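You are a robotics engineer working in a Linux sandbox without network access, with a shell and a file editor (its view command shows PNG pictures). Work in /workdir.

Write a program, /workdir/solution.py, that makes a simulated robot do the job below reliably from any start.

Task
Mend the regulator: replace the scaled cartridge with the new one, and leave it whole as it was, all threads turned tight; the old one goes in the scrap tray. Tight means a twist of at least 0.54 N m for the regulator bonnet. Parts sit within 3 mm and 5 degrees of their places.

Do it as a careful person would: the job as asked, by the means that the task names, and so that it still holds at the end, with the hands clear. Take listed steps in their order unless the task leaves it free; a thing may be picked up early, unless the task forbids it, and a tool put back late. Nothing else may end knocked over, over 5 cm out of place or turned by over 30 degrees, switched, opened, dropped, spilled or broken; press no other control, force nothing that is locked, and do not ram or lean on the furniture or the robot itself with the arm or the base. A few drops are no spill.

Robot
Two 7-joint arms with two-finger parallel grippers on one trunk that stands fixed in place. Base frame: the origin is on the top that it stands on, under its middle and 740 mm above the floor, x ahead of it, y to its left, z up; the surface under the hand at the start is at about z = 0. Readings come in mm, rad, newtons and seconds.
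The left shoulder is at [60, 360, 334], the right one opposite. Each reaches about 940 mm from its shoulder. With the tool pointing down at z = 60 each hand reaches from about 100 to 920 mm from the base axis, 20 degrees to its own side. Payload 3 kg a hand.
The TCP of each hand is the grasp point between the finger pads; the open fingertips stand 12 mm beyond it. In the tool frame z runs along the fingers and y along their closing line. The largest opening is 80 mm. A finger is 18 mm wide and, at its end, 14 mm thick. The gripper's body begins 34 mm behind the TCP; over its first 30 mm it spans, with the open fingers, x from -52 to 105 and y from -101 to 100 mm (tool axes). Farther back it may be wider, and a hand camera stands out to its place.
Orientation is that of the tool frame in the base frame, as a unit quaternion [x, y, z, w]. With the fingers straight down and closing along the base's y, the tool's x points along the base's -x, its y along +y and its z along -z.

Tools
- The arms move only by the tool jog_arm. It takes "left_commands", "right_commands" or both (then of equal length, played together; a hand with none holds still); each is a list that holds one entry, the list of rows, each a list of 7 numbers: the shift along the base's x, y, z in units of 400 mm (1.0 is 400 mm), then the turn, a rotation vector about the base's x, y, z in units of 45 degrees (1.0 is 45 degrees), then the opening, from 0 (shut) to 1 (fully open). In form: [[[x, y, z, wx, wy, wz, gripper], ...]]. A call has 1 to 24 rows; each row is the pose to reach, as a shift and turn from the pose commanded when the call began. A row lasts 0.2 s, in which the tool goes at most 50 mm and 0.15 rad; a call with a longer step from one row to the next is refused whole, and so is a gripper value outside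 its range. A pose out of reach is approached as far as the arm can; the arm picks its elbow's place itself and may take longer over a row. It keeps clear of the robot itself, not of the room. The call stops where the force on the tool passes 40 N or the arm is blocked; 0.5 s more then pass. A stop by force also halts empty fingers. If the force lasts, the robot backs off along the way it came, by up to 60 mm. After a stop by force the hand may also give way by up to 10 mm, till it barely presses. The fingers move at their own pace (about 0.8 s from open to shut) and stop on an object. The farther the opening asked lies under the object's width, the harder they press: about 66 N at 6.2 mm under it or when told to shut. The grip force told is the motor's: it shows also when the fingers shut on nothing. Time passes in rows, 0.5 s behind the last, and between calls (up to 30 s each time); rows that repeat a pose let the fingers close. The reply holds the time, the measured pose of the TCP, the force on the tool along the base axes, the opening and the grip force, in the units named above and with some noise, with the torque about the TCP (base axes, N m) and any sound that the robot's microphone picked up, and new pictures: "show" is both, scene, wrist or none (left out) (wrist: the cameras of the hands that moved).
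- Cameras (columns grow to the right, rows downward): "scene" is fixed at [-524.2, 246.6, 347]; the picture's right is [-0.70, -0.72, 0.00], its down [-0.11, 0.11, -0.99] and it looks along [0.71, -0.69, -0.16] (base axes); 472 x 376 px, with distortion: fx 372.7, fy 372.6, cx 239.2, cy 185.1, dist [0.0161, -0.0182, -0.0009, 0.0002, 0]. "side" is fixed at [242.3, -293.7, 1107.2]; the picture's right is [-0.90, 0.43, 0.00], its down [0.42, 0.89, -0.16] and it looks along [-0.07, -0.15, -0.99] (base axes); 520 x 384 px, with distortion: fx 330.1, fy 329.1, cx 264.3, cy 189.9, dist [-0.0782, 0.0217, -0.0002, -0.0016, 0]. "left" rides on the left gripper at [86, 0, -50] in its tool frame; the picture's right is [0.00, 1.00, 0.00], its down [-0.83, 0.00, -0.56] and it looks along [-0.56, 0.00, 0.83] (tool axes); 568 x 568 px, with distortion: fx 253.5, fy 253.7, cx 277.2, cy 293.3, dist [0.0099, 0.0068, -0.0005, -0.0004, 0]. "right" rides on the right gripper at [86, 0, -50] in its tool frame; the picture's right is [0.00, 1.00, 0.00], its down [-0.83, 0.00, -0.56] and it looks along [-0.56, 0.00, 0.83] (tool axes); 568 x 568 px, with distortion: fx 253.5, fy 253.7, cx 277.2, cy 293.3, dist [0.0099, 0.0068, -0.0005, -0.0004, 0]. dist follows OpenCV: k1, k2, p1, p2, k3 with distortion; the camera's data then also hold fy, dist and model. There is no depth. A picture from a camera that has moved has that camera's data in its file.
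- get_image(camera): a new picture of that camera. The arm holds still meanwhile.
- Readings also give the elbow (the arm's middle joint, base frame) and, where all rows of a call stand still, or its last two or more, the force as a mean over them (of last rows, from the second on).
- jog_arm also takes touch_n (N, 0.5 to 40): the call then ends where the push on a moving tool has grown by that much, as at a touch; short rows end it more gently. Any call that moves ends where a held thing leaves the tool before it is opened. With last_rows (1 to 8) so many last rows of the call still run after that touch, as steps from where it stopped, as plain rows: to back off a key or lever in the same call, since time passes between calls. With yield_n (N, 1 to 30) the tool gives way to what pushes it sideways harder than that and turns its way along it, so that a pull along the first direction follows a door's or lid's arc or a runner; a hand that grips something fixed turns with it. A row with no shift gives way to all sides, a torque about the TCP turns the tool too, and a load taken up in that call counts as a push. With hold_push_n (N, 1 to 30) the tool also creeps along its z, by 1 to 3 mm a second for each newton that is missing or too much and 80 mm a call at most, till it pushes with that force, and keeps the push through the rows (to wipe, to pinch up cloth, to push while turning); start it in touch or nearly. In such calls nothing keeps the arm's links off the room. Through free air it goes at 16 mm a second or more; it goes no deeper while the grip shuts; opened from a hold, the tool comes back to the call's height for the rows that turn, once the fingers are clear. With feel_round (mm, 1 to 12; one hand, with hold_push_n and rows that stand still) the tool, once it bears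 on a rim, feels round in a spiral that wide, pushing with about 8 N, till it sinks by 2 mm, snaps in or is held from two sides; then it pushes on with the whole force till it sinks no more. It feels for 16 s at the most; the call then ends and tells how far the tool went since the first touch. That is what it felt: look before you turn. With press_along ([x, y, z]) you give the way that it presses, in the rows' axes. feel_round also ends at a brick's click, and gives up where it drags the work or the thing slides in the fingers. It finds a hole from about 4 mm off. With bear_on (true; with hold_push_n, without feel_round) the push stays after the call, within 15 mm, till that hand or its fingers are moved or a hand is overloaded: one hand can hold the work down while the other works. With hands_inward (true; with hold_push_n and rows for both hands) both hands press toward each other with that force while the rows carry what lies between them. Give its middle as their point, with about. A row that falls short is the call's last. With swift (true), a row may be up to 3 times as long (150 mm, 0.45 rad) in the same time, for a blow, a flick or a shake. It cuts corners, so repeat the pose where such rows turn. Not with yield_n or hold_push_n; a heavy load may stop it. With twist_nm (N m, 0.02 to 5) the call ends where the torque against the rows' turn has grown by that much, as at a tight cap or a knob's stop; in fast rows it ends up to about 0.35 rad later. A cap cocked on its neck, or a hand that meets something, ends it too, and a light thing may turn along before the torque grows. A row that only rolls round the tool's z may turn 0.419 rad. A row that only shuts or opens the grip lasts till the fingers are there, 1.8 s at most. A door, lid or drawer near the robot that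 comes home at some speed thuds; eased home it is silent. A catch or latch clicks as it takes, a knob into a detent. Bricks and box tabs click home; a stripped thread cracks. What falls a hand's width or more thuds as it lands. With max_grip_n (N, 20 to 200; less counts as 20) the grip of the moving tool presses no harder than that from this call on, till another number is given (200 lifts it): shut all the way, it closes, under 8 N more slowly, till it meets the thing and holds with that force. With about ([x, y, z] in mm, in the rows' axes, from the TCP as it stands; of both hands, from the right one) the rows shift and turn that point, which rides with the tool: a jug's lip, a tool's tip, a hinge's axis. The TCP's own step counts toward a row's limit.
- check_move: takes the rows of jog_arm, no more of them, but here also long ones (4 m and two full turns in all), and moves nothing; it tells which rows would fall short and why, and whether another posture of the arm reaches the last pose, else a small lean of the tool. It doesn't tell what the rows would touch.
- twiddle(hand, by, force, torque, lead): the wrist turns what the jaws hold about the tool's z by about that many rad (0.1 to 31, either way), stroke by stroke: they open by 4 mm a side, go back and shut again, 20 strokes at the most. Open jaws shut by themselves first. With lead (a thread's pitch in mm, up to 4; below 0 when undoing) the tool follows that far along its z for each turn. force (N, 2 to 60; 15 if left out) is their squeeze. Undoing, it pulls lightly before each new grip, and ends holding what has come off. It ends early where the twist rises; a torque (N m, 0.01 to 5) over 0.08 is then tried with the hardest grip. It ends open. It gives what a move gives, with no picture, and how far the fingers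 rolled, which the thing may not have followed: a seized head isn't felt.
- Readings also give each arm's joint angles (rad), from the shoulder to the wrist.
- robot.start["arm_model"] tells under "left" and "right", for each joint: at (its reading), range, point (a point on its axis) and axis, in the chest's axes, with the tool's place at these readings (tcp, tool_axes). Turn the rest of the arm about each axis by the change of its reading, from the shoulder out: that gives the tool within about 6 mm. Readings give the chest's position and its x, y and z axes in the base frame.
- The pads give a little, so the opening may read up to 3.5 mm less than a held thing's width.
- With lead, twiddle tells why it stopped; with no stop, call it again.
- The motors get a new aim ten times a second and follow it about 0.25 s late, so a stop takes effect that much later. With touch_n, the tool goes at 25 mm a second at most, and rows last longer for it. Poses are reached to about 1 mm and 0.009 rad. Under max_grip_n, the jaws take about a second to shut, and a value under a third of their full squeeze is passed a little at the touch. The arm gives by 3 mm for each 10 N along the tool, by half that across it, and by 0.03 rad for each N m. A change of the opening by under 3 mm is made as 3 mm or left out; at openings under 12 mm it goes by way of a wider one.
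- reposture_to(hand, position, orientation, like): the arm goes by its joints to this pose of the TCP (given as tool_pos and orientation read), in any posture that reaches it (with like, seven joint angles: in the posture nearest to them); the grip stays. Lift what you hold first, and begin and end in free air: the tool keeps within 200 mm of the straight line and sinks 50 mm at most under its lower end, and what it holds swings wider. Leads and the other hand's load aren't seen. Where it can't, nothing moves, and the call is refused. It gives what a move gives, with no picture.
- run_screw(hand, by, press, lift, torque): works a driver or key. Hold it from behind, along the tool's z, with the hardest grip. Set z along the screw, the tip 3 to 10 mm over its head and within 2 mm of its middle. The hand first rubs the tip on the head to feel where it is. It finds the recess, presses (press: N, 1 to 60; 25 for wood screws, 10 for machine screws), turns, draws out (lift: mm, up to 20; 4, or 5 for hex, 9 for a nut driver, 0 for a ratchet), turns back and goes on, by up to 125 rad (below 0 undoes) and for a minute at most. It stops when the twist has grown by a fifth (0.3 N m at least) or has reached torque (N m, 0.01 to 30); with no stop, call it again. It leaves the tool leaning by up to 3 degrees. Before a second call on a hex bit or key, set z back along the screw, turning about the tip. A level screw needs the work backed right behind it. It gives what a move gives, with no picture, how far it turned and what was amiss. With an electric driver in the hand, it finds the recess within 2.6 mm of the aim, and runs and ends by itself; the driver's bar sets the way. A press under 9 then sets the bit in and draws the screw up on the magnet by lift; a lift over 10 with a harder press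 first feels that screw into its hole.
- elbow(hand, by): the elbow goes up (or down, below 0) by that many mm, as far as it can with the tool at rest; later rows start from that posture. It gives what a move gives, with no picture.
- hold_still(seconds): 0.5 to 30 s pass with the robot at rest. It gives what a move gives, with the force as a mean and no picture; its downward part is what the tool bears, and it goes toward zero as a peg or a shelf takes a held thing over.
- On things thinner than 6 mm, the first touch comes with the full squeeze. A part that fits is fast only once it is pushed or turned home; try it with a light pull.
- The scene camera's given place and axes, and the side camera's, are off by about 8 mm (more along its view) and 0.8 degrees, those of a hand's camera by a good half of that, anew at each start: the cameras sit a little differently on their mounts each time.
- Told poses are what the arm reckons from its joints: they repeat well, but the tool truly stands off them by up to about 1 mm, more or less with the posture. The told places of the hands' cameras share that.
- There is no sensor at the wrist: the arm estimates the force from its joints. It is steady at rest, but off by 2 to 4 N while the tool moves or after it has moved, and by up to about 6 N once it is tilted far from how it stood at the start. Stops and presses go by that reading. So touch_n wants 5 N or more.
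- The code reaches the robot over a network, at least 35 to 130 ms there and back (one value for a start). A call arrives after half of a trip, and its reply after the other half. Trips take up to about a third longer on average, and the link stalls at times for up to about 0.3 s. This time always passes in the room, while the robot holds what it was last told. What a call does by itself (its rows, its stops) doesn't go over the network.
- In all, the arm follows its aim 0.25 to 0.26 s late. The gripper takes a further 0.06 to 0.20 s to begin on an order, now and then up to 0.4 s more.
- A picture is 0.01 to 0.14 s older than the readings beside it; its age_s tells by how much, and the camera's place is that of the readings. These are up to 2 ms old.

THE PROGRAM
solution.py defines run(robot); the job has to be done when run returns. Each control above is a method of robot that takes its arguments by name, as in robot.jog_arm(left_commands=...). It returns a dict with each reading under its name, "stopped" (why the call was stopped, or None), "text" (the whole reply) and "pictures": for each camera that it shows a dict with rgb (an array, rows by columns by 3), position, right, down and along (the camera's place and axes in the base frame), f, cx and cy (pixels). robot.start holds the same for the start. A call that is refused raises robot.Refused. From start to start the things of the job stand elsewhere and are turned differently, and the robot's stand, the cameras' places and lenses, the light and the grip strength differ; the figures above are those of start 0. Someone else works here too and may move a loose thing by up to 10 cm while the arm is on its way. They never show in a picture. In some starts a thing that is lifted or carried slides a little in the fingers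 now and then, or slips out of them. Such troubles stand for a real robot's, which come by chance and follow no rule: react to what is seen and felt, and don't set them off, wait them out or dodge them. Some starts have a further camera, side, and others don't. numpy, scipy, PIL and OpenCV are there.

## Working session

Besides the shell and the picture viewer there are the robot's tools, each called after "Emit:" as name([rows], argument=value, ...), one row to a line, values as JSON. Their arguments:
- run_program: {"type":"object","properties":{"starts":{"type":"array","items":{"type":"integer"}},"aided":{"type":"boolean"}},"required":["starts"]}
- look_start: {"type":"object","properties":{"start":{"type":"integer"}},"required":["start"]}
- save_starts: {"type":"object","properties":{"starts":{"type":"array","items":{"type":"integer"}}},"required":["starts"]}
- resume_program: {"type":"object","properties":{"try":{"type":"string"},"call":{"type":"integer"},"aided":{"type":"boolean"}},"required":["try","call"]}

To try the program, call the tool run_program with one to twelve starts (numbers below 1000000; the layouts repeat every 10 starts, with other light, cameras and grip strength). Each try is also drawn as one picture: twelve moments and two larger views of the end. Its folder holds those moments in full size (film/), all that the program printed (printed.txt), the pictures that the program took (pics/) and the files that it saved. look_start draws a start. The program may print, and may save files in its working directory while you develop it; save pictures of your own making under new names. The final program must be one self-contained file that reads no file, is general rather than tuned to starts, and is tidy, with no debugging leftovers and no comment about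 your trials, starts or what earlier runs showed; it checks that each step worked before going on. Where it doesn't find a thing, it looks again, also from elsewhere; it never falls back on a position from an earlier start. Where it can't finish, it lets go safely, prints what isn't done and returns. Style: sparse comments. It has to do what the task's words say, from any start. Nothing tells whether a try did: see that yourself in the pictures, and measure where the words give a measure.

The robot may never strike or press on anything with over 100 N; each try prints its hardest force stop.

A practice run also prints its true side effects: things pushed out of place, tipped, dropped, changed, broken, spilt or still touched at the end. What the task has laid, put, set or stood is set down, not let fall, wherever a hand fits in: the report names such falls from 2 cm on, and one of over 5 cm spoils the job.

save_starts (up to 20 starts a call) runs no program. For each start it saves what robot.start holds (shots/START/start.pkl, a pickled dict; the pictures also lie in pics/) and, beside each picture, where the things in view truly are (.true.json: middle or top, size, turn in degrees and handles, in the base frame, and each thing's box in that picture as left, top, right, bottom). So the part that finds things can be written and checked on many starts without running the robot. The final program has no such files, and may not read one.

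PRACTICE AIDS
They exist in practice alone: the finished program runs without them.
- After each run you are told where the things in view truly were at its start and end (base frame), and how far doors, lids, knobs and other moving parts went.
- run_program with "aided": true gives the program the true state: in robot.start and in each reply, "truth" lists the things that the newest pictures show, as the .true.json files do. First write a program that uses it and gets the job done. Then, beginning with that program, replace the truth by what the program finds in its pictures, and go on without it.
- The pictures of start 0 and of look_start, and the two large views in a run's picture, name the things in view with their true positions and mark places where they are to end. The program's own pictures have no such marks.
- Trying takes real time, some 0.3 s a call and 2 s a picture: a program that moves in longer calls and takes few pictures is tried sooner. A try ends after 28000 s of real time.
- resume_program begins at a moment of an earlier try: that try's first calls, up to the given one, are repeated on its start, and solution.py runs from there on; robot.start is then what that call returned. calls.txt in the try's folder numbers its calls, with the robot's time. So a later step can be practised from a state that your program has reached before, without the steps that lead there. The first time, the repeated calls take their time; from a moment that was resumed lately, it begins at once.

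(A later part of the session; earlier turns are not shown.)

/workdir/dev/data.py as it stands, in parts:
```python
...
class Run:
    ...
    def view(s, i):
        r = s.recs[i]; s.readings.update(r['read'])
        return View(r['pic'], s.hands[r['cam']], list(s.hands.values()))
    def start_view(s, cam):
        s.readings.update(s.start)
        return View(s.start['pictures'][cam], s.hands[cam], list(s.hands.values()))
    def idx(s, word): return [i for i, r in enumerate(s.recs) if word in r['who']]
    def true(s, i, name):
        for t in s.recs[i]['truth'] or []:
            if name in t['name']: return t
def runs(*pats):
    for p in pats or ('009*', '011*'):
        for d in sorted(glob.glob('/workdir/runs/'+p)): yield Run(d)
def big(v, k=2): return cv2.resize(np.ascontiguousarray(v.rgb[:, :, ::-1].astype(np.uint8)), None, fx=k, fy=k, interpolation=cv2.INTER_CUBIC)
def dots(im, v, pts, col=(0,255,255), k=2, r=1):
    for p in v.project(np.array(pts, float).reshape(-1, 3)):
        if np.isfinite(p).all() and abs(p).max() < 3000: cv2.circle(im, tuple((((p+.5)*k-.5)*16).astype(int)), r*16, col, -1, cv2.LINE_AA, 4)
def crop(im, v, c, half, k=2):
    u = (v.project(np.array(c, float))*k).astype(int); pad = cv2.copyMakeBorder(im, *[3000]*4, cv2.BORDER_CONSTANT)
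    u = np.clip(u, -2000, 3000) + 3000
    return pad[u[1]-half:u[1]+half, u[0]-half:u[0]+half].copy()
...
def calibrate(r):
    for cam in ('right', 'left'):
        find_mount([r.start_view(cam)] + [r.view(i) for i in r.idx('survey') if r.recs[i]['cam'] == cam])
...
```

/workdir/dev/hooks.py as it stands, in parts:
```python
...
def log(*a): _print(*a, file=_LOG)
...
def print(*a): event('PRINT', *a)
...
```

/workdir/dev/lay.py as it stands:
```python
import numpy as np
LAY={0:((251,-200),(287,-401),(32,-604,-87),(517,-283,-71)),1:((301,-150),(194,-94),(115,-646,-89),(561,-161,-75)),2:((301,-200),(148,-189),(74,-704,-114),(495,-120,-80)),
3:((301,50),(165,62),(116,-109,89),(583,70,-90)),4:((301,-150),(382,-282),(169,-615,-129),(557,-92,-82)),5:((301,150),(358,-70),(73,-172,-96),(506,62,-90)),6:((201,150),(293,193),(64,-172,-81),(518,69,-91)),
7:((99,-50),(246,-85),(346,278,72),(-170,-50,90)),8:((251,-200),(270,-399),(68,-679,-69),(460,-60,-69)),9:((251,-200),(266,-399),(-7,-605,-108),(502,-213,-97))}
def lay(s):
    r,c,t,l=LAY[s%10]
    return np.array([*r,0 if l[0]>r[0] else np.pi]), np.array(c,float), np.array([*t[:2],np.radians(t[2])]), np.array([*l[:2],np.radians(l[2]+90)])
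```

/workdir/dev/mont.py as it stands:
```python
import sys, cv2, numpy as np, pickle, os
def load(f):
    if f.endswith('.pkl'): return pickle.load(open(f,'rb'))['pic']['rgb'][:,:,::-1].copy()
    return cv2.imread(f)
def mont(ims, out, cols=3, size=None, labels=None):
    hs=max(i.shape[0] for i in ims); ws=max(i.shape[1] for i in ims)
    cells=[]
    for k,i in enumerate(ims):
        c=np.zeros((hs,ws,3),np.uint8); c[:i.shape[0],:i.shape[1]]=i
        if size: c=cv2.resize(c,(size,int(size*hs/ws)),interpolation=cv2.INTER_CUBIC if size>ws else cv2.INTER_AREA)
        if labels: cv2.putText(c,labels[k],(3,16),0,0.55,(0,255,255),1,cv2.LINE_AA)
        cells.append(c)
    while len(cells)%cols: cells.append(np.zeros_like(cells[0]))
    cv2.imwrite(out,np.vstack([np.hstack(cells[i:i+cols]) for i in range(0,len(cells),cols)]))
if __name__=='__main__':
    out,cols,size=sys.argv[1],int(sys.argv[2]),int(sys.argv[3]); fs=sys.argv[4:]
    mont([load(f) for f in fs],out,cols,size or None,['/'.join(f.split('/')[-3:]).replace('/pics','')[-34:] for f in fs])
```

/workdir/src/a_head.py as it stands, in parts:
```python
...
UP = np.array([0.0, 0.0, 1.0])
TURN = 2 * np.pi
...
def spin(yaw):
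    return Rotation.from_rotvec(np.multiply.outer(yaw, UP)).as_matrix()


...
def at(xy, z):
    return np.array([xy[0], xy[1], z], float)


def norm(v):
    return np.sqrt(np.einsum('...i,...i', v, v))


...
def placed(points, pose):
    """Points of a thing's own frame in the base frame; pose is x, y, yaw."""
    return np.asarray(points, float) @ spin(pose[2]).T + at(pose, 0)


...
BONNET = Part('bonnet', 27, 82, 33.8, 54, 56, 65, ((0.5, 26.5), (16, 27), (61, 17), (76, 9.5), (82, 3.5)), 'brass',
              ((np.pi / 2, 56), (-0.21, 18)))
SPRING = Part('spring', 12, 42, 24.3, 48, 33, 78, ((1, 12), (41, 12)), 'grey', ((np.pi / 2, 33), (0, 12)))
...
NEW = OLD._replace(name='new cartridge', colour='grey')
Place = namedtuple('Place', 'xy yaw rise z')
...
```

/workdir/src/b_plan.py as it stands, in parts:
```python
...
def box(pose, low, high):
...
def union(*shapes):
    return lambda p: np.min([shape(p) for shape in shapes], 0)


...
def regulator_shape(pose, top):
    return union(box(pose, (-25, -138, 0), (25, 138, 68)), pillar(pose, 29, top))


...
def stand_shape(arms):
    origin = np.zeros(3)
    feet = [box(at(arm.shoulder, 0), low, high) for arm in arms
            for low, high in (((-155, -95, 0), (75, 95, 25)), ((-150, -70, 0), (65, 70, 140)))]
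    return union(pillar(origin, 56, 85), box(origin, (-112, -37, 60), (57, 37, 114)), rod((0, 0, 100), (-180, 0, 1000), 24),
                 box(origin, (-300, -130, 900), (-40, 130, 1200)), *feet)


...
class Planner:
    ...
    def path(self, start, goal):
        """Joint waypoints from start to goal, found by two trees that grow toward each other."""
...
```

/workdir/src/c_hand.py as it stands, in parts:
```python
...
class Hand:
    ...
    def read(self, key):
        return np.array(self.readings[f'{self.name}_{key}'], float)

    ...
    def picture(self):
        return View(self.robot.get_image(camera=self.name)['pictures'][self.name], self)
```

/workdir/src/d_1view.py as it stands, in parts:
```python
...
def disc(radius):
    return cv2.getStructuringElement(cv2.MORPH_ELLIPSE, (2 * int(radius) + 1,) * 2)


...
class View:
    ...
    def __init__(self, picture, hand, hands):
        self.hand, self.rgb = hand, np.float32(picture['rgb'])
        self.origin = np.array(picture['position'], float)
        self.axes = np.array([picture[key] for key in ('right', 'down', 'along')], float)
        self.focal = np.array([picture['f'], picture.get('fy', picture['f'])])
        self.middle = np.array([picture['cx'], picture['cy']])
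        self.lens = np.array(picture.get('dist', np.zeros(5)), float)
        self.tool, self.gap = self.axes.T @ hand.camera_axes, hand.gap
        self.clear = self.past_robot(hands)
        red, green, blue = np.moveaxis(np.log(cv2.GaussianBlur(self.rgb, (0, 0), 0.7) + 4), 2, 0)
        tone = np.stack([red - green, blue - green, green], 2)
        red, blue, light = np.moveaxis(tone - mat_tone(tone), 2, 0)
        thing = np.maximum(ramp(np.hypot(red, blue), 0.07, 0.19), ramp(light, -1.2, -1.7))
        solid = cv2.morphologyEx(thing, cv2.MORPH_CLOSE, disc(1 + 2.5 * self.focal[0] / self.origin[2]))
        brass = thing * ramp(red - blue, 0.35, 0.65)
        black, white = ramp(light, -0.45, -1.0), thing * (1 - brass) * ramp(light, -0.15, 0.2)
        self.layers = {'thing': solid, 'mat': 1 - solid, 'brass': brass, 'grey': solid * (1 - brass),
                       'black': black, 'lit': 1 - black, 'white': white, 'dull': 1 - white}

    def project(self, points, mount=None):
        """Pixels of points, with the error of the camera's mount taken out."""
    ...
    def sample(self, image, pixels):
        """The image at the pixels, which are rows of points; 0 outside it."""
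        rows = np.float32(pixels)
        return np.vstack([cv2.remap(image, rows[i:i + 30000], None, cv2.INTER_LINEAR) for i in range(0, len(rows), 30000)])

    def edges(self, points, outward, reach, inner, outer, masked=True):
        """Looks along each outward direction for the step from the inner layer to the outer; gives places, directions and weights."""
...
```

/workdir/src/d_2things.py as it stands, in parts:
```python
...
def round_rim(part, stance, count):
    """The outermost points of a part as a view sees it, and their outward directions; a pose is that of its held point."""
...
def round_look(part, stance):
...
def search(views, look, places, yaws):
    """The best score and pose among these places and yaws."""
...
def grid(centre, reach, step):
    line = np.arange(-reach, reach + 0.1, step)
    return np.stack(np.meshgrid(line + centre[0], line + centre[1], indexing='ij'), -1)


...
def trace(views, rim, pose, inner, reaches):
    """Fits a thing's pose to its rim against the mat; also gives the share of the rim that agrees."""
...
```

View /workdir/view/m1.png

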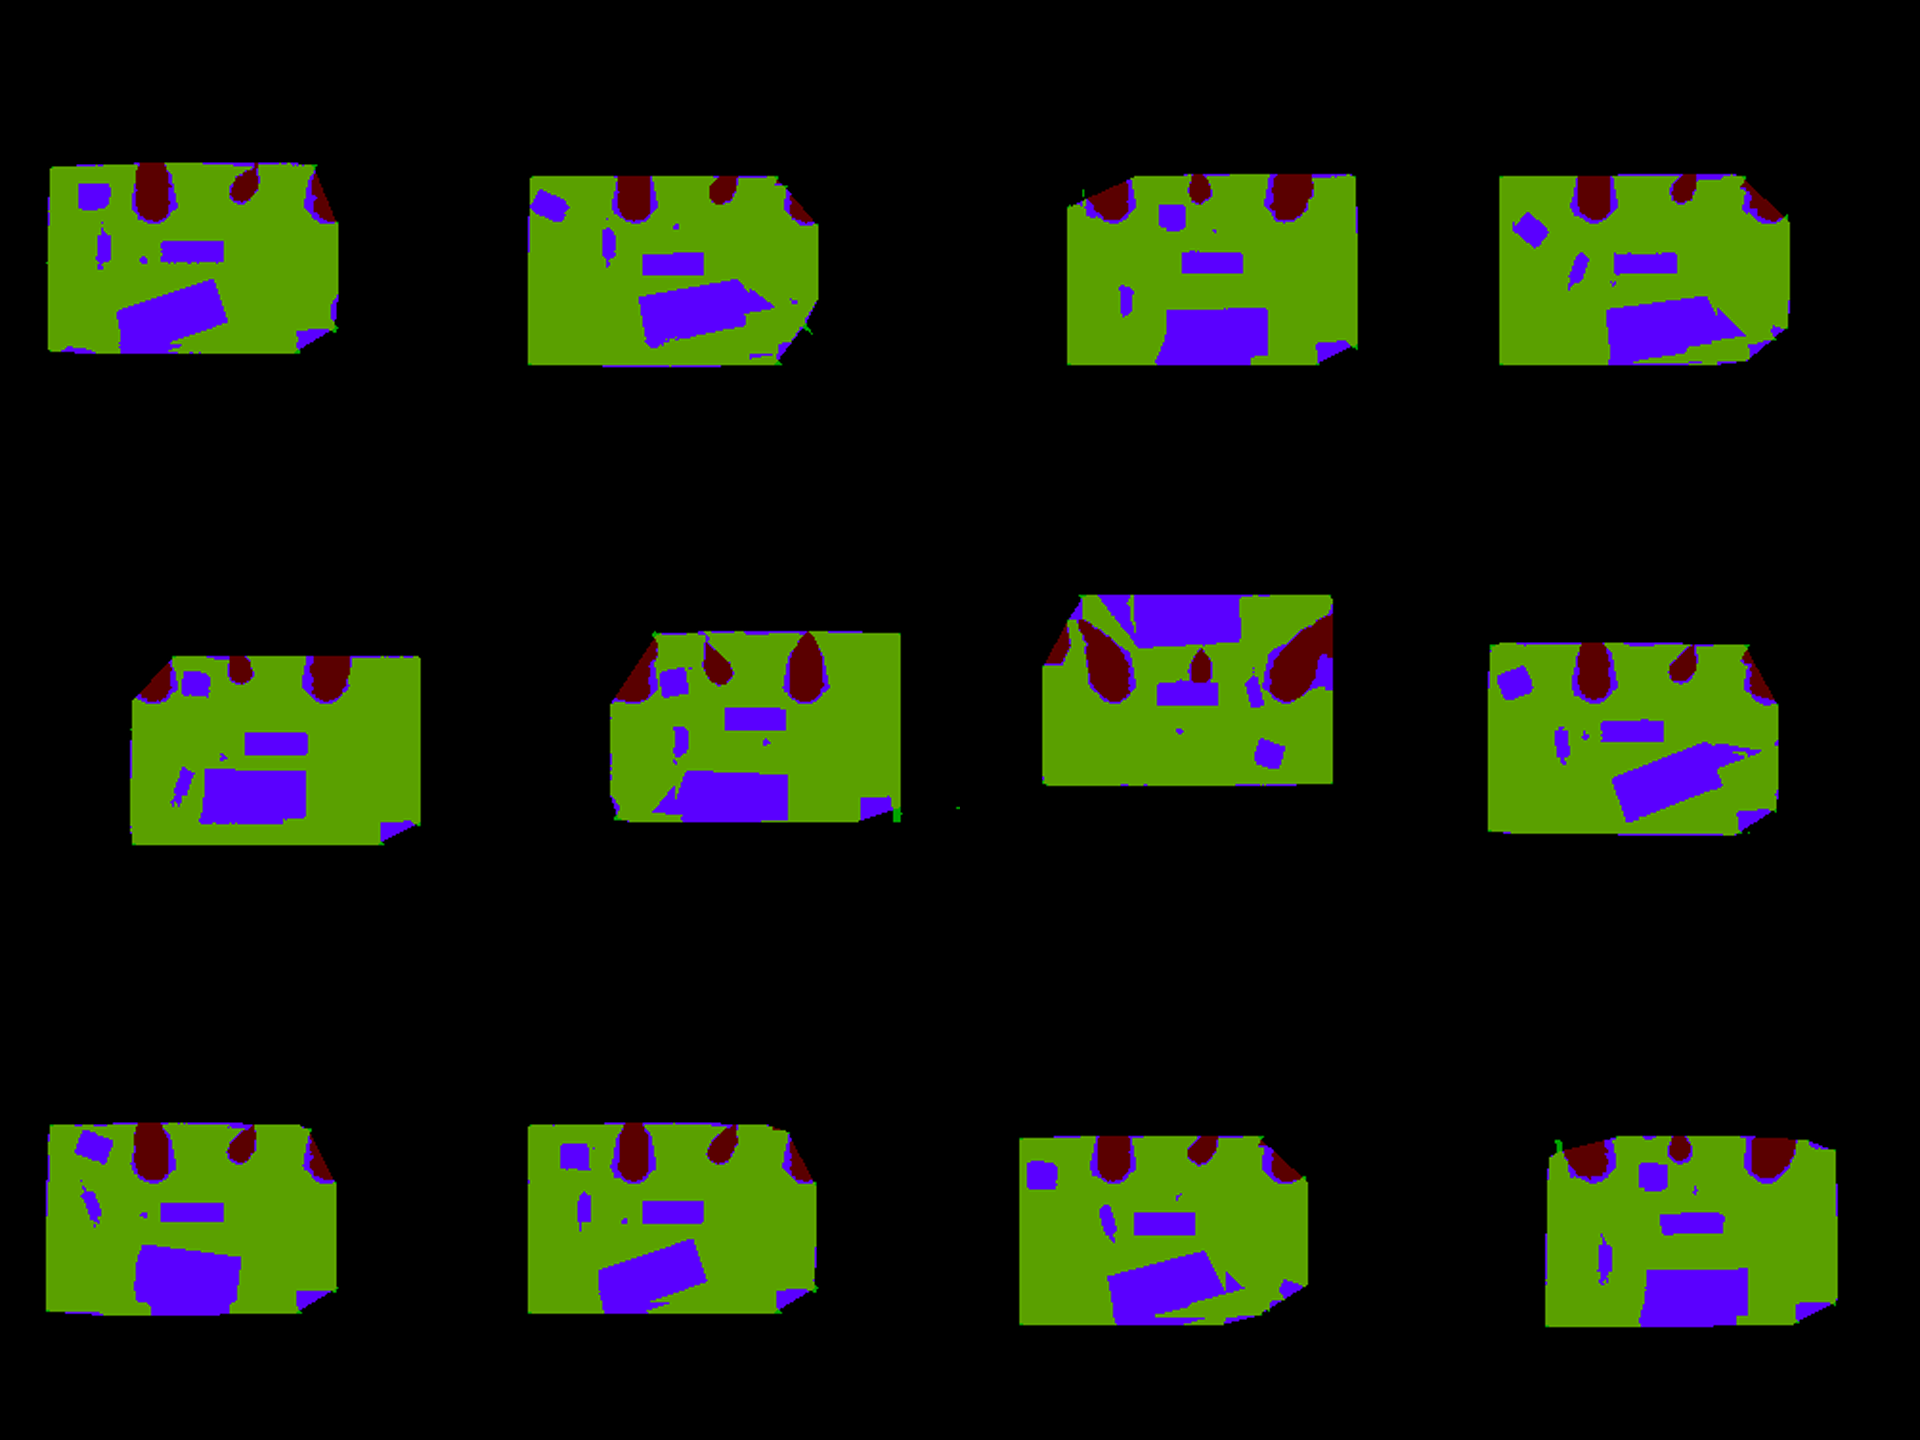

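```bash
cd /workdir; cat >> src/d_2things.py <<'E'


def find_part(view, part, stances, places):
    """The best score and Place for a part in one view, with its held point over one of these places."""
    best = 0.0, None
    near = cv2.dilate(view.layers['thing'] * view.clear, disc(1 + 7 * view.focal[0] / view.origin[2]))
    for stance in stances if len(places) else ():
        upright = stance[0] > 1
        likely = places[view.sample(near, view.project(np.c_[places, np.full(len(places), stance[1])][:, None]))[:, 0] > 0.5]
        look = round_look(part, stance)
        score, pose = search([view], look, likely, [0] if upright else np.arange(0, TURN, TURN / 24))
        if score > 0.15:
            score, pose = search([view], look, grid(pose, 4, 1).reshape(-1, 2), [0] if upright else pose[2] + np.linspace(-0.2, 0.2, 7))
        if score > best[0]:
            best = score, Place(pose[:2], pose[2], *stance)
    return best
E
cat > /tmp/v5.py <<'E'
import sys; sys.path.insert(0,'/workdir/dev')
from data import *
def setdowns(r):
    out={}
    try: L=open(r.d+'/log.txt').read().split('\n')
    except: return out
    for l in L:
        if 'park>set_down>feel' in l and 'STOP' in l and not l.startswith('!!'):
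            g=float(re.search(r' g ([\d.]+)',l).group(1)); out['bonnet' if g>29 else 'spring']=np.array(eval(re.search(r'\[[^\]]*\]', l).group(0)))[:2]
    return out
for r in runs():
    calibrate(r); t=time.time(); sd=setdowns(r)
    V=[r.start_view(c) for c in ('right','left')]+[r.view(i) for i in r.idx('survey')]
    known=union(regulator_shape(r.reg,100),box(r.leaf,(-100,-214,0),(100,214,268)),box(r.tray,(-66,-51,0),(66,51,26)),stand_shape([h.arm for h in r.hands.values()]))
    P=placed(np.c_[grid((20,0),600,4).reshape(-1,2),np.zeros(301*301)],r.reg); P=P[(known(P+10*UP)>5)&(abs((P[:,0]-r.reg[0])*np.cos(r.reg[2])-20)<400)][:,:2]
    o=[]
    for v in V:
        s,p=find_part(v,NEW,NEW.stances[:1],P); o.append('%.2f/%s'%(s,'%.0f'%norm(p.xy-r.new) if p else '-'))
    print(r.n,'survey',*o,'%.1fs'%(time.time()-t))
    for part,w,name in ((NEW,'fit_new>pick','new cart'),(SPRING,'fit_spring>pick','spring'),(BONNET,'fit_bonnet>pick','bonnet')):
        o=[]
        for i in r.idx(w):
            v=r.view(i); tr=r.true(i,name)
            if not tr: continue
            c=np.array(tr['centre'][:2]); ref=sd.get(name,c); ref=ref if norm(ref-c)<2.5 else c
            P=grid(v.hand.pos,150,3).reshape(-1,2); P=P[known(np.c_[P,np.full(len(P),10)])>5]
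            s,p=find_part(v,part,part.stances[:1],P); s2,_=find_part(v,part,part.stances[:1],P[norm(P-c)>40])
            if not p: o.append('none'); continue
            pose,q=trace([v],round_rim(part,part.stances[0],72),np.r_[p.xy,0],'thing',(5,3,2))
            e=np.r_[pose[:2]-ref,0]@spin(v.hand.yaw)
            o.append('z%.0f %.2f/%.2f c%.1f q%.2f %s%s'%(v.hand.pos[2],s,s2,norm(p.xy-ref),q,np.round(e[:2],1),'*' if ref is c else ''))
        if o: print('     ',name,' | '.join(o))
E
python3 /tmp/v5.py
```

```text
0 survey 0.92/4 0.09/762 0.19/192 0.21/183 0.33/2 0.50/3 0.7s
      new cart z215 0.88/0.13 c2.2 q0.85 [-1.9 -0.7]* | z90 0.64/0.07 c1.2 q0.73 [-2.4 -0.3]*
      spring z215 1.00/0.47 c2.6 q1.00 [-2.5  0.4]* | z77 0.97/0.66 c3.5 q0.95 [-3.3  1. ]*
      bonnet z214 0.92/0.11 c2.7 q1.00 [-2.1  0.9]* | z117 0.66/0.22 c5.7 q0.81 [-3.8  1.4]*
22 survey 0.17/323 0.08/719 0.23/9 0.30/9 0.68/4 0.46/7 0.8s
23 survey 0.20/508 0.09/643 0.28/7 0.22/456 0.43/4 0.31/2 0.7s
      new cart z216 0.94/0.07 c2.2 q1.00 [ 1.  -1.6]* | z91 0.80/0.27 c1.6 q0.81 [ 0.3 -2.1]*
      spring z216 0.98/0.56 c1.7 q1.00 [1.3 0.8] | z77 0.55/0.53 c1.8 q0.49 [ 0.4 -0.2]
      bonnet z215 0.95/0.10 c4.2 q1.00 [2.3 1.1] | z117 0.53/0.16 c1.3 q0.64 [1.3 0.6]
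24 survey 0.59/2 0.14/604 0.17/5 0.16/176 0.38/2 0.57/5 0.7s
      new cart z215 0.79/0.12 c3.2 q0.86 [-4.1 -0.8]* | z92 0.63/0.14 c4.2 q0.65 [-3.8 -0.7]*
      spring z215 1.00/0.50 c3.9 q1.00 [-2.8  1.3] | z77 0.95/0.23 c0.6 q0.91 [-2.6  1.6]
      bonnet z215 0.95/0.12 c3.1 q1.00 [-4.3  1.5] | z116 0.36/0.16 c2.0 q0.56 [-3.9  1.2]*
25 survey 0.14/234 0.09/731 0.68/2 0.54/4 0.44/0 0.79/3 0.7s
      new cart z215 0.97/0.18 c2.4 q1.00 [-2.5 -0.3]* | z90 0.45/0.22 c2.0 q0.55 [-0.8 -0.1]*
26 survey 0.14/574 0.12/468 0.53/5 0.58/2 0.41/2 0.70/2 0.6s
      new cart z215 0.91/0.20 c1.0 q0.95 [ 0.6 -0. ]* | z92 0.33/0.24 c1.9 q0.62 [0.9 0.4]*
      spring z214 1.00/0.43 c1.5 q1.00 [1.6 0.6] | z77 0.95/0.49 c2.3 q0.89 [2.5 0.9]
      bonnet z215 0.87/0.19 c3.7 q1.00 [-0.3  1.3] | z117 0.82/0.20 c3.4 q0.89 [-0.1  1.5]
27 survey 0.06/316 0.04/422 0.47/2 0.49/3 0.53/3 0.69/3 0.6s
      new cart z215 0.97/0.07 c1.0 q0.98 [-0.9 -0.5]* | z91 0.79/0.18 c0.6 q0.90 [-1.1  0.2]*
      spring z215 0.99/0.50 c2.3 q1.00 [ 1.3 -3.6] | z77 0.99/0.50 c3.6 q1.00 [ 0.5 -3.1]
      bonnet z215 0.88/0.16 c5.3 q0.96 [ 1.  -3.6] | z117 0.84/0.25 c4.2 q0.92 [-0.2 -3.1]
28 survey 0.28/5 0.13/389 0.24/89 0.50/3 0.48/3 0.52/5 0.7s
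      new cart z215 0.98/0.11 c0.9 q1.00 [-0.6 -1. ]* | z91 0.32/0.03 c9.3 q0.49 [-4.4 -9.6]* | z215 0.95/0.21 c1.9 q1.00 [-0.2 -1.7]* | z91 1.00/0.12 c2.2 q1.00 [-0.  -1.7]*
      spring z215 1.00/0.50 c1.8 q1.00 [ 0.3 -1.9] | z77 0.93/0.31 c2.3 q0.90 [ 0.  -1.4]
      bonnet z215 0.94/0.14 c0.9 q0.98 [-1.3  0.5] | z117 0.77/0.24 c3.3 q0.90 [-1.7  0.6]
29 survey 0.92/4 0.10/572 0.17/186 0.22/198 0.42/4 0.68/3 0.6s
      new cart z215 0.97/0.03 c2.2 q1.00 [-0.6 -1.8]* | z91 0.94/0.00 c1.5 q1.00 [ 0.1 -0.2]*
30 survey 0.24/7 0.08/764 0.24/172 0.18/154 0.40/4 0.56/2 0.6s
      new cart z215 0.91/0.14 c2.5 q1.00 [-2.6  0.8]* | z91 0.75/0.02 c1.3 q0.93 [-2.8  0.8]*
      spring z215 1.00/0.52 c0.9 q1.00 [-0.9  1. ] | z77 1.00/0.16 c3.3 q1.00 [-1.2  1. ]
      bonnet z215 0.98/0.09 c1.3 q1.00 [-0.7  1.8] | z117 0.80/0.11 c0.4 q0.99 [-1.2  2. ]*
31 survey 0.12/341 0.13/664 0.19/4 0.35/3 0.62/3 0.25/322 0.7s
      new cart z215 0.75/0.22 c1.6 q0.95 [-1.5  0.3]* | z91 0.48/0.21 c9.8 q0.56 [ 2.8 -9. ]* | z215 0.84/0.17 c1.2 q0.93 [-0.9  0.6]* | z215 0.84/0.16 c1.2 q0.99 [-0.8  0.7]* | z91 0.75/0.25 c2.1 q0.83 [-0.9  0.6]*
      spring z215 1.00/0.53 c2.0 q1.00 [-0.7  1. ] | z77 1.00/0.13 c2.0 q1.00 [-0.8  0.5]
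      bonnet z215 0.95/0.13 c1.5 q1.00 [-0.2  0.6] | z116 0.54/0.13 c1.3 q0.60 [0.4 0.5]
33 survey 0.19/495 0.10/617 0.39/8 0.19/464 0.46/6 0.36/6 0.6s
      new cart z215 0.96/0.02 c2.5 q1.00 [-1.8  2.9]* | z91 0.84/0.23 c1.6 q0.83 [-0.9  2.4]*
      spring z215 0.99/0.51 c0.6 q1.00 [-0.3  0.3] | z77 0.75/0.56 c0.7 q0.73 [0.3 0.1]
      bonnet z215 0.95/0.09 c1.8 q1.00 [-2.1  0.2] | z116 0.52/0.18 c4.1 q0.61 [-1.6  0.1]
37 survey 0.08/330 0.03/236 0.66/4 0.49/6 0.38/3 0.57/4 0.5s
      new cart z214 1.00/0.10 c0.6 q1.00 [-0.  -0.7]* | z92 0.82/0.23 c1.9 q0.90 [-1.6 -0.5]*
      spring z215 1.00/0.50 c1.9 q1.00 [ 1.4 -2.1] | z77 0.63/0.39 c4.2 q0.67 [ 3.  -1.3]* | z215 1.00/0.46 c3.9 q1.00 [ 2.2 -1.1]* | z77 1.00/0.54 c4.3 q1.00 [ 1.7 -1.6]*
      bonnet z215 0.92/0.17 c4.6 q1.00 [ 1.5 -2. ] | z118 0.79/0.21 c2.7 q0.97 [ 0.1 -1.8]
```

```bash
cd /workdir; cat > /tmp/v6.py <<'E'
import sys; sys.path.insert(0,'/workdir/dev')
from data import *
np.set_printoptions(precision=3)
for r in runs('011_start24','011_start27','011_start37'):
    for cam in ('left','right'):
        h=r.hands[cam]; print(r.n,cam,'start',h.camera_place,h.camera_axes.ravel())
        for i,x in [(i,x) for i,x in enumerate(r.recs) if x['cam']==cam][:9]:
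            v=r.view(i); print('    ',x['who'][-15:],(v.origin-h.pos)@h.rot,(v.axes@h.rot).ravel(),x['pic'].get('age_s'))
print(r.start['text'][:100] if 'text' in r.start else '', [k for k in r.start], [k for k in x['pic']])
E
python3 /tmp/v6.py
```

```text
24 left start [ 84.4   0.  -50.6] [ 0.     1.     0.001 -0.827  0.001 -0.562 -0.562 -0.001  0.827]
     survey [ 86.268   1.472 -50.88 ] [-0.     1.    -0.    -0.827 -0.    -0.562 -0.562 -0.     0.827] 0.049
     survey [ 87.704  -0.127 -50.749] [ 0.001  1.    -0.001 -0.826 -0.    -0.563 -0.563  0.001  0.826] 0.041
     lator>calibrate [ 86.254  -1.536 -50.658] [ 0.001  1.    -0.    -0.827  0.001 -0.562 -0.562  0.001  0.827] 0.027
     lator>calibrate [ 87.511   0.969 -50.918] [-0.001  1.    -0.001 -0.826 -0.001 -0.563 -0.563 -0.     0.826] 0.035
     lator>calibrate [ 87.73   -0.963 -50.366] [ 0.001  1.     0.    -0.827  0.001 -0.563 -0.563  0.     0.827] 0.034
     park [ 87.79    0.918 -50.582] [-0.     1.     0.    -0.827  0.    -0.563 -0.563 -0.     0.827] 0.039
     park [ 85.399   1.244 -50.594] [-0.     1.     0.001 -0.827  0.    -0.562 -0.562 -0.001  0.827] 0.023
     new>pick>locate [ 87.493  -1.    -50.448] [ 0.001  1.    -0.002 -0.827 -0.    -0.562 -0.562  0.002  0.827] 0.028
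     new>pick>locate [ 87.414  -0.904 -50.5  ] [ 0.     1.    -0.001 -0.827 -0.001 -0.562 -0.562  0.001  0.827] 0.038
24 right start [ 87.298   0.975 -50.1  ] [-0.001  1.     0.001 -0.827 -0.    -0.562 -0.562 -0.001  0.827]
     survey [ 85.732   1.128 -50.32 ] [ 0.     1.     0.001 -0.827  0.001 -0.562 -0.562 -0.     0.827] 0.039
     survey [ 85.298  -0.971 -50.2  ] [ 0.001  1.    -0.001 -0.827  0.001 -0.562 -0.562  0.001  0.827] 0.038
     lator>calibrate [ 84.974  -0.344 -49.766] [-0.001  1.    -0.001 -0.827 -0.001 -0.562 -0.562  0.     0.827] 0.054
     scrap_old [ 85.173  -0.11  -49.928] [-0.001  1.     0.001 -0.827 -0.    -0.562 -0.562 -0.001  0.827] 0.039
     old>locate_tray [ 87.067   0.897 -50.102] [ 0.001  1.     0.    -0.828  0.001 -0.561 -0.561  0.     0.828] 0.033
27 left start [ 86.795   1.446 -50.703] [ 0.     1.     0.    -0.827  0.    -0.562 -0.562 -0.     0.827]
     survey [ 87.726  -0.768 -50.523] [ 0.002  1.     0.    -0.827  0.002 -0.563 -0.563  0.001  0.827] 0.049
     survey [ 85.397  -1.669 -50.803] [ 0.002  1.     0.001 -0.827  0.002 -0.562 -0.562  0.001  0.827] 0.023
     lator>calibrate [ 84.497  -0.214 -50.75 ] [ 0.     1.    -0.001 -0.827 -0.001 -0.562 -0.562  0.001  0.827] 0.026
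     lator>calibrate [ 85.914  -1.477 -50.638] [ 0.002  1.     0.    -0.826  0.002 -0.564 -0.564  0.001  0.826] 0.036
     lator>calibrate [ 84.984  -0.959 -50.73 ] [ 0.002  1.    -0.001 -0.827  0.001 -0.562 -0.562  0.001  0.827] 0.044
     park [ 86.368  -1.238 -50.945] [-0.     1.    -0.001 -0.828 -0.    -0.561 -0.561  0.     0.828] 0.034
     park [ 86.679  -1.532 -50.519] [ 0.001  1.     0.001 -0.826  0.002 -0.564 -0.564  0.     0.826] 0.025
     scrap_old [ 87.587   0.104 -50.761] [ 0.001  1.    -0.    -0.828  0.001 -0.561 -0.561  0.001  0.828] 0.038
     old>locate_tray [ 87.147   0.989 -50.617] [ 0.     1.    -0.    -0.828  0.    -0.561 -0.561  0.001  0.828] 0.024
27 right start [ 86.4  -1.1 -50.1] [ 0.001  1.    -0.    -0.827  0.001 -0.561 -0.561  0.001  0.827]
     survey [ 87.2   0.6 -50. ] [-0.     1.    -0.002 -0.827 -0.002 -0.562 -0.562  0.002  0.827] 0.042
     survey [ 85.696   1.114 -50.127] [-0.001  1.     0.    -0.827 -0.001 -0.563 -0.563 -0.001  0.827] 0.049
37 left start [ 88.002   0.724 -49.876] [-0.     1.    -0.001 -0.827 -0.001 -0.562 -0.562  0.001  0.827]
     survey [ 88.099  -0.825 -49.9  ] [-0.     1.     0.001 -0.828  0.    -0.561 -0.561 -0.001  0.828] 0.088
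     survey [ 86.6    -0.973 -50.154] [ 0.001  1.     0.001 -0.826  0.001 -0.563 -0.563 -0.     0.826] 0.103
     lator>calibrate [ 85.932  -0.38  -49.739] [ 0.001  1.    -0.    -0.827  0.001 -0.562 -0.562  0.001  0.827] 0.095
     lator>calibrate [ 87.322  -1.063 -49.576] [-0.001  1.     0.001 -0.827 -0.001 -0.563 -0.563 -0.001  0.827] 0.104
     lator>calibrate [ 86.126  -0.788 -49.8  ] [-0.     1.     0.001 -0.828  0.    -0.561 -0.561 -0.001  0.828] 0.109
     park [ 87.226  -0.926 -49.907] [-0.001  1.     0.001 -0.828 -0.    -0.561 -0.561 -0.001  0.828] 0.099
     park [ 87.781  -0.939 -49.515] [ 0.     1.     0.002 -0.826  0.001 -0.564 -0.564 -0.001  0.826] 0.098
     scrap_old [ 88.168   1.059 -49.862] [-0.     1.    -0.001 -0.827 -0.001 -0.562 -0.562  0.001  0.827] 0.09
     old>locate_tray [ 88.177   0.523 -49.731] [-0.     1.     0.    -0.827  0.    -0.562 -0.562 -0.     0.827] 0.103
37 right start [ 86.2  -1.  -50.2] [-0.001  1.    -0.001 -0.827 -0.001 -0.562 -0.562  0.     0.827]
     survey [ 87.171  -0.029 -50.477] [-0.002  1.    -0.001 -0.827 -0.002 -0.562 -0.562 -0.     0.827] 0.086
     survey [ 86.301   1.201 -50.225] [-0.001  1.     0.001 -0.827 -0.001 -0.562 -0.562 -0.002  0.827] 0.105
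clock: 0.0
left_tool_pos: [476.7, 234.7, 386.2]
left_orientation: [0.001, 1.0, 0.0, 0.001]
left_forc ['stopped', 'text', 'clock', 'left_tool_pos', 'left_orientation', 'left_force', 'left_ft_torque', 'left_finger_gap', 'left_finger_force', 'left_joint angles', 'left_elbow', 'right_tool_pos', 'right_orientation', 'right_force', 'right_ft_torque', 'right_finger_gap', 'right_finger_force', 'right_joint angles', 'right_elbow', 'chest position', 'chest axes', 'truth', 'pictures', 'arm_model'] ['position', 'right', 'down', 'along', 'f', 'cx', 'cy', 'fy', 'dist', 'model', 'age_s', 'rgb']
```

```bash
cd /workdir; python3 - <<'E'
s=open('src/d_1view.py').read()
s=s.replace("        self.origin = np.array(picture['position'], float)\n","")
s=s.replace("""        self.tool, self.gap = self.axes.T @ hand.camera_axes, hand.gap
""","""        self.tool, self.gap = self.axes.T @ hand.camera_axes, hand.gap
        self.origin = hand.pos + self.tool @ hand.camera_place
""")
open('src/d_1view.py','w').write(s)
E
python3 /tmp/v5.py | grep -v survey | sed -E 's/ c[0-9.]+ / /g'
```

```text
      new cart z215 0.88/0.15 q0.85 [ 0.2 -0.4]* | z90 0.62/0.06 q0.73 [-0.5 -0. ]*
      spring z215 1.00/0.47 q1.00 [-0.8 -1.4]* | z77 0.97/0.72 q0.95 [-1.2 -0.3]*
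      bonnet z214 0.91/0.11 q1.00 [-0.4 -0.6]* | z117 0.66/0.21 q0.81 [-1.9 -0.2]*
      new cart z216 0.93/0.03 q1.00 [0.5 0.7]* | z91 0.83/0.26 q0.79 [0.4 0.2]*
      spring z216 0.98/0.55 q1.00 [1.4 0.5] | z77 0.55/0.53 q0.49 [0.5 0.2]
      bonnet z215 0.95/0.10 q1.00 [1.3 0.7] | z117 0.55/0.16 q0.64 [0.9 0.5]
      new cart z215 0.79/0.12 q0.86 [-0.9  0. ]* | z92 0.63/0.18 q0.65 [-0.7  0.1]*
      spring z215 1.00/0.50 q1.00 [-2.   0.3] | z77 0.95/0.22 q0.91 [-1.6  0.6]
      bonnet z215 0.95/0.12 q1.00 [-1.5  0.1] | z116 0.36/0.16 q0.56 [-1.3 -0.1]*
      new cart z215 0.97/0.18 q1.00 [-2.  -0.2]* | z90 0.46/0.22 q0.55 [-0.6  0.2]*
      new cart z215 0.92/0.20 q0.95 [-1.5 -0.6]* | z92 0.32/0.24 q0.62 [-1.2 -0.1]*
      spring z214 1.00/0.43 q1.00 [-0.3 -0. ] | z77 0.95/0.52 q0.89 [0.5 0.5]
      bonnet z215 0.87/0.18 q0.99 [-2.3  0.3] | z117 0.82/0.20 q0.89 [-1.9  0.4]
      new cart z215 0.97/0.08 q0.98 [-0.   0.4]* | z91 0.79/0.17 q0.90 [-0.   0.8]*
      spring z215 0.99/0.50 q1.00 [ 0.7 -0.7] | z77 0.99/0.49 q1.00 [ 0.2 -0.4]
      bonnet z215 0.88/0.15 q0.96 [ 0.4 -0.6] | z117 0.82/0.25 q0.92 [-0.8 -0.1]
      new cart z215 0.99/0.10 q1.00 [ 0.2 -0.5]* | z91 0.34/0.04 q0.49 [-3.5 -8.4]* | z215 0.96/0.21 q1.00 [ 0.1 -0.3]* | z91 1.00/0.11 q1.00 [ 0.4 -0.1]*
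      spring z215 1.00/0.50 q1.00 [ 0.5 -0.6] | z77 0.93/0.31 q0.90 [ 0.5 -0.5]
      bonnet z215 0.93/0.14 q0.98 [-0.4 -1. ] | z117 0.76/0.24 q0.90 [-1.4 -0.7]
      new cart z215 0.97/0.03 q1.00 [-0.7 -2.3]* | z91 0.94/0.00 q1.00 [ 0.1 -0.8]*
      new cart z215 0.92/0.12 q1.00 [-1.1  0.1]* | z91 0.77/0.01 q0.93 [-1.2  0.5]*
      spring z215 1.00/0.52 q1.00 [0.8 0.2] | z77 1.00/0.15 q1.00 [0.3 0.8]
      bonnet z215 0.98/0.07 q1.00 [ 1.1 -0.1] | z117 0.80/0.12 q0.97 [0.2 0.1]*
      new cart z215 0.76/0.21 q0.95 [-1.7  0.3]* | z91 0.48/0.22 q0.56 [ 2.7 -8.6]* | z215 0.85/0.17 q0.93 [-1.1  1.1]* | z215 0.86/0.16 q0.99 [-1.3  0.9]* | z91 0.73/0.25 q0.83 [-1.   0.8]*
      spring z215 1.00/0.52 q1.00 [0.1 0.3] | z77 1.00/0.14 q1.00 [ 0.4 -0.5]
      bonnet z215 0.96/0.12 q1.00 [0.3 0.6] | z116 0.54/0.14 q0.60 [0.7 0.3]
      new cart z215 0.98/0.05 q1.00 [-1.5  0.8]* | z91 0.84/0.23 q0.83 [-0.5  0.3]*
      spring z215 0.98/0.50 q1.00 [-0.5  0.1] | z77 0.75/0.54 q0.73 [-0.1 -0.2]
      bonnet z215 0.94/0.10 q1.00 [-1.5  0.3] | z116 0.51/0.17 q0.61 [-1.1  0.5]
      new cart z214 0.99/0.10 q1.00 [ 0.3 -0.4]* | z92 0.82/0.23 q0.90 [-0.9 -0.3]*
      spring z215 0.99/0.50 q1.00 [0.6 0.1] | z77 0.54/0.39 q0.57 [2.4 1.1]* | z215 1.00/0.46 q1.00 [1.3 0.9]* | z77 1.00/0.54 q1.00 [0.8 0.6]*
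      bonnet z215 0.92/0.17 q1.00 [ 0.4 -0.4] | z118 0.77/0.21 q0.97 [-1.1  0.1]
```

```bash
cd /workdir; sed -n '/^def setdowns/,/return out$/p' /tmp/v5.py > /dev/null; python3 - <<'E'
s=open('/tmp/v5.py').read()
a=s.index('def setdowns'); b=s.index('for r in runs():')
open('/workdir/dev/data.py','a').write(s[a:b])
E
cat > /tmp/v7.py <<'E'
import sys; sys.path.insert(0,'/workdir/dev')
from data import *
D={NEW:[],SPRING:[],BONNET:[]}
for r in runs('011*'):
    calibrate(r); sd=setdowns(r)
    for part,w,name in ((NEW,'fit_new>pick','new cart'),(SPRING,'fit_spring>pick','spring'),(BONNET,'fit_bonnet>pick','bonnet')):
        for i in r.idx(w)[-2:]:
            v=r.view(i); tr=r.true(i,name); c=np.array(tr['centre'][:2]); ref=sd.get(name,c); ref=ref if norm(ref-c)<2.5 else c
            D[part].append((v,ref))
ims=[]
for part,L in D.items():
    prof=np.array(part.profile,float); off=np.zeros((len(L),3))
    for it in range(3):
        rim=round_rim(part._replace(profile=prof),part.stances[0],72)
        F=[v.edges(*rim(v,np.r_[ref+o[:2],0]),4,'thing','mat') for (v,ref),o in zip(L,off)]
        def f(x):
            p=x[:prof.size].reshape(-1,2); o=x[prof.size:].reshape(-1,3); rim=round_rim(part._replace(profile=p),part.stances[0],72)
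            return np.concatenate([wt*np.arcsinh(((v.project(rim(v,np.r_[ref+k[:2],0])[0])-px)*w).sum(1)+k[2]) for (v,ref),(px,w,wt),k in zip(L,F,o)]+[(o*[2,2,2]).ravel(),(p-part.profile).ravel()*.7])
        x=least_squares(f,np.r_[prof.ravel(),off.ravel()],loss='soft_l1',max_nfev=6,diff_step=None).x
        prof=x[:prof.size].reshape(-1,2); off=x[prof.size:].reshape(-1,3)
    E=np.array([np.r_[o[:2],0]@spin(np.arctan2(-v.tool[0,1],v.tool[1,1])) for (v,ref),o in zip(L,off)])
    print(part.name,np.round(prof,1).tolist(),E.mean(0),E.std(0),off[:,2].mean())
    for k in (1,3,5,7):
        v,ref=L[k]; im=big(v,3); dots(im,v,rim(v,np.r_[ref+off[k,:2],0])[0],k=3)
        for p,wt in zip(F[k][0],F[k][2]):
            if wt>0: cv2.circle(im,tuple((((p+.5)*3-.5)*16).astype(int)),16,(0,0,255),-1,cv2.LINE_AA,4)
        ims.append(crop(im,v,at(ref,part.height*.55),230,3))
mont(ims,'view/m1.png',4,460)
E
python3 /tmp/v7.py
```

```text
new cartridge [[-1.1, 13.0], [36.6, 19.5], [38.8, 19.4], [54.6, 8.3]] [-0.18  0.02  0.  ] [0.66 0.67 0.  ] -0.05706342573876247
spring [[0.9, 11.9], [41.0, 12.2]] [-0.04  0.14  0.  ] [0.79 0.44 0.  ] 0.02019134500648835
bonnet [[0.8, 27.5], [13.4, 28.1], [60.1, 17.7], [75.6, 8.9], [81.8, 3.1]] [0.11 0.05 0.  ] [0.92 0.43 0.  ] 0.06483308292453338
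```

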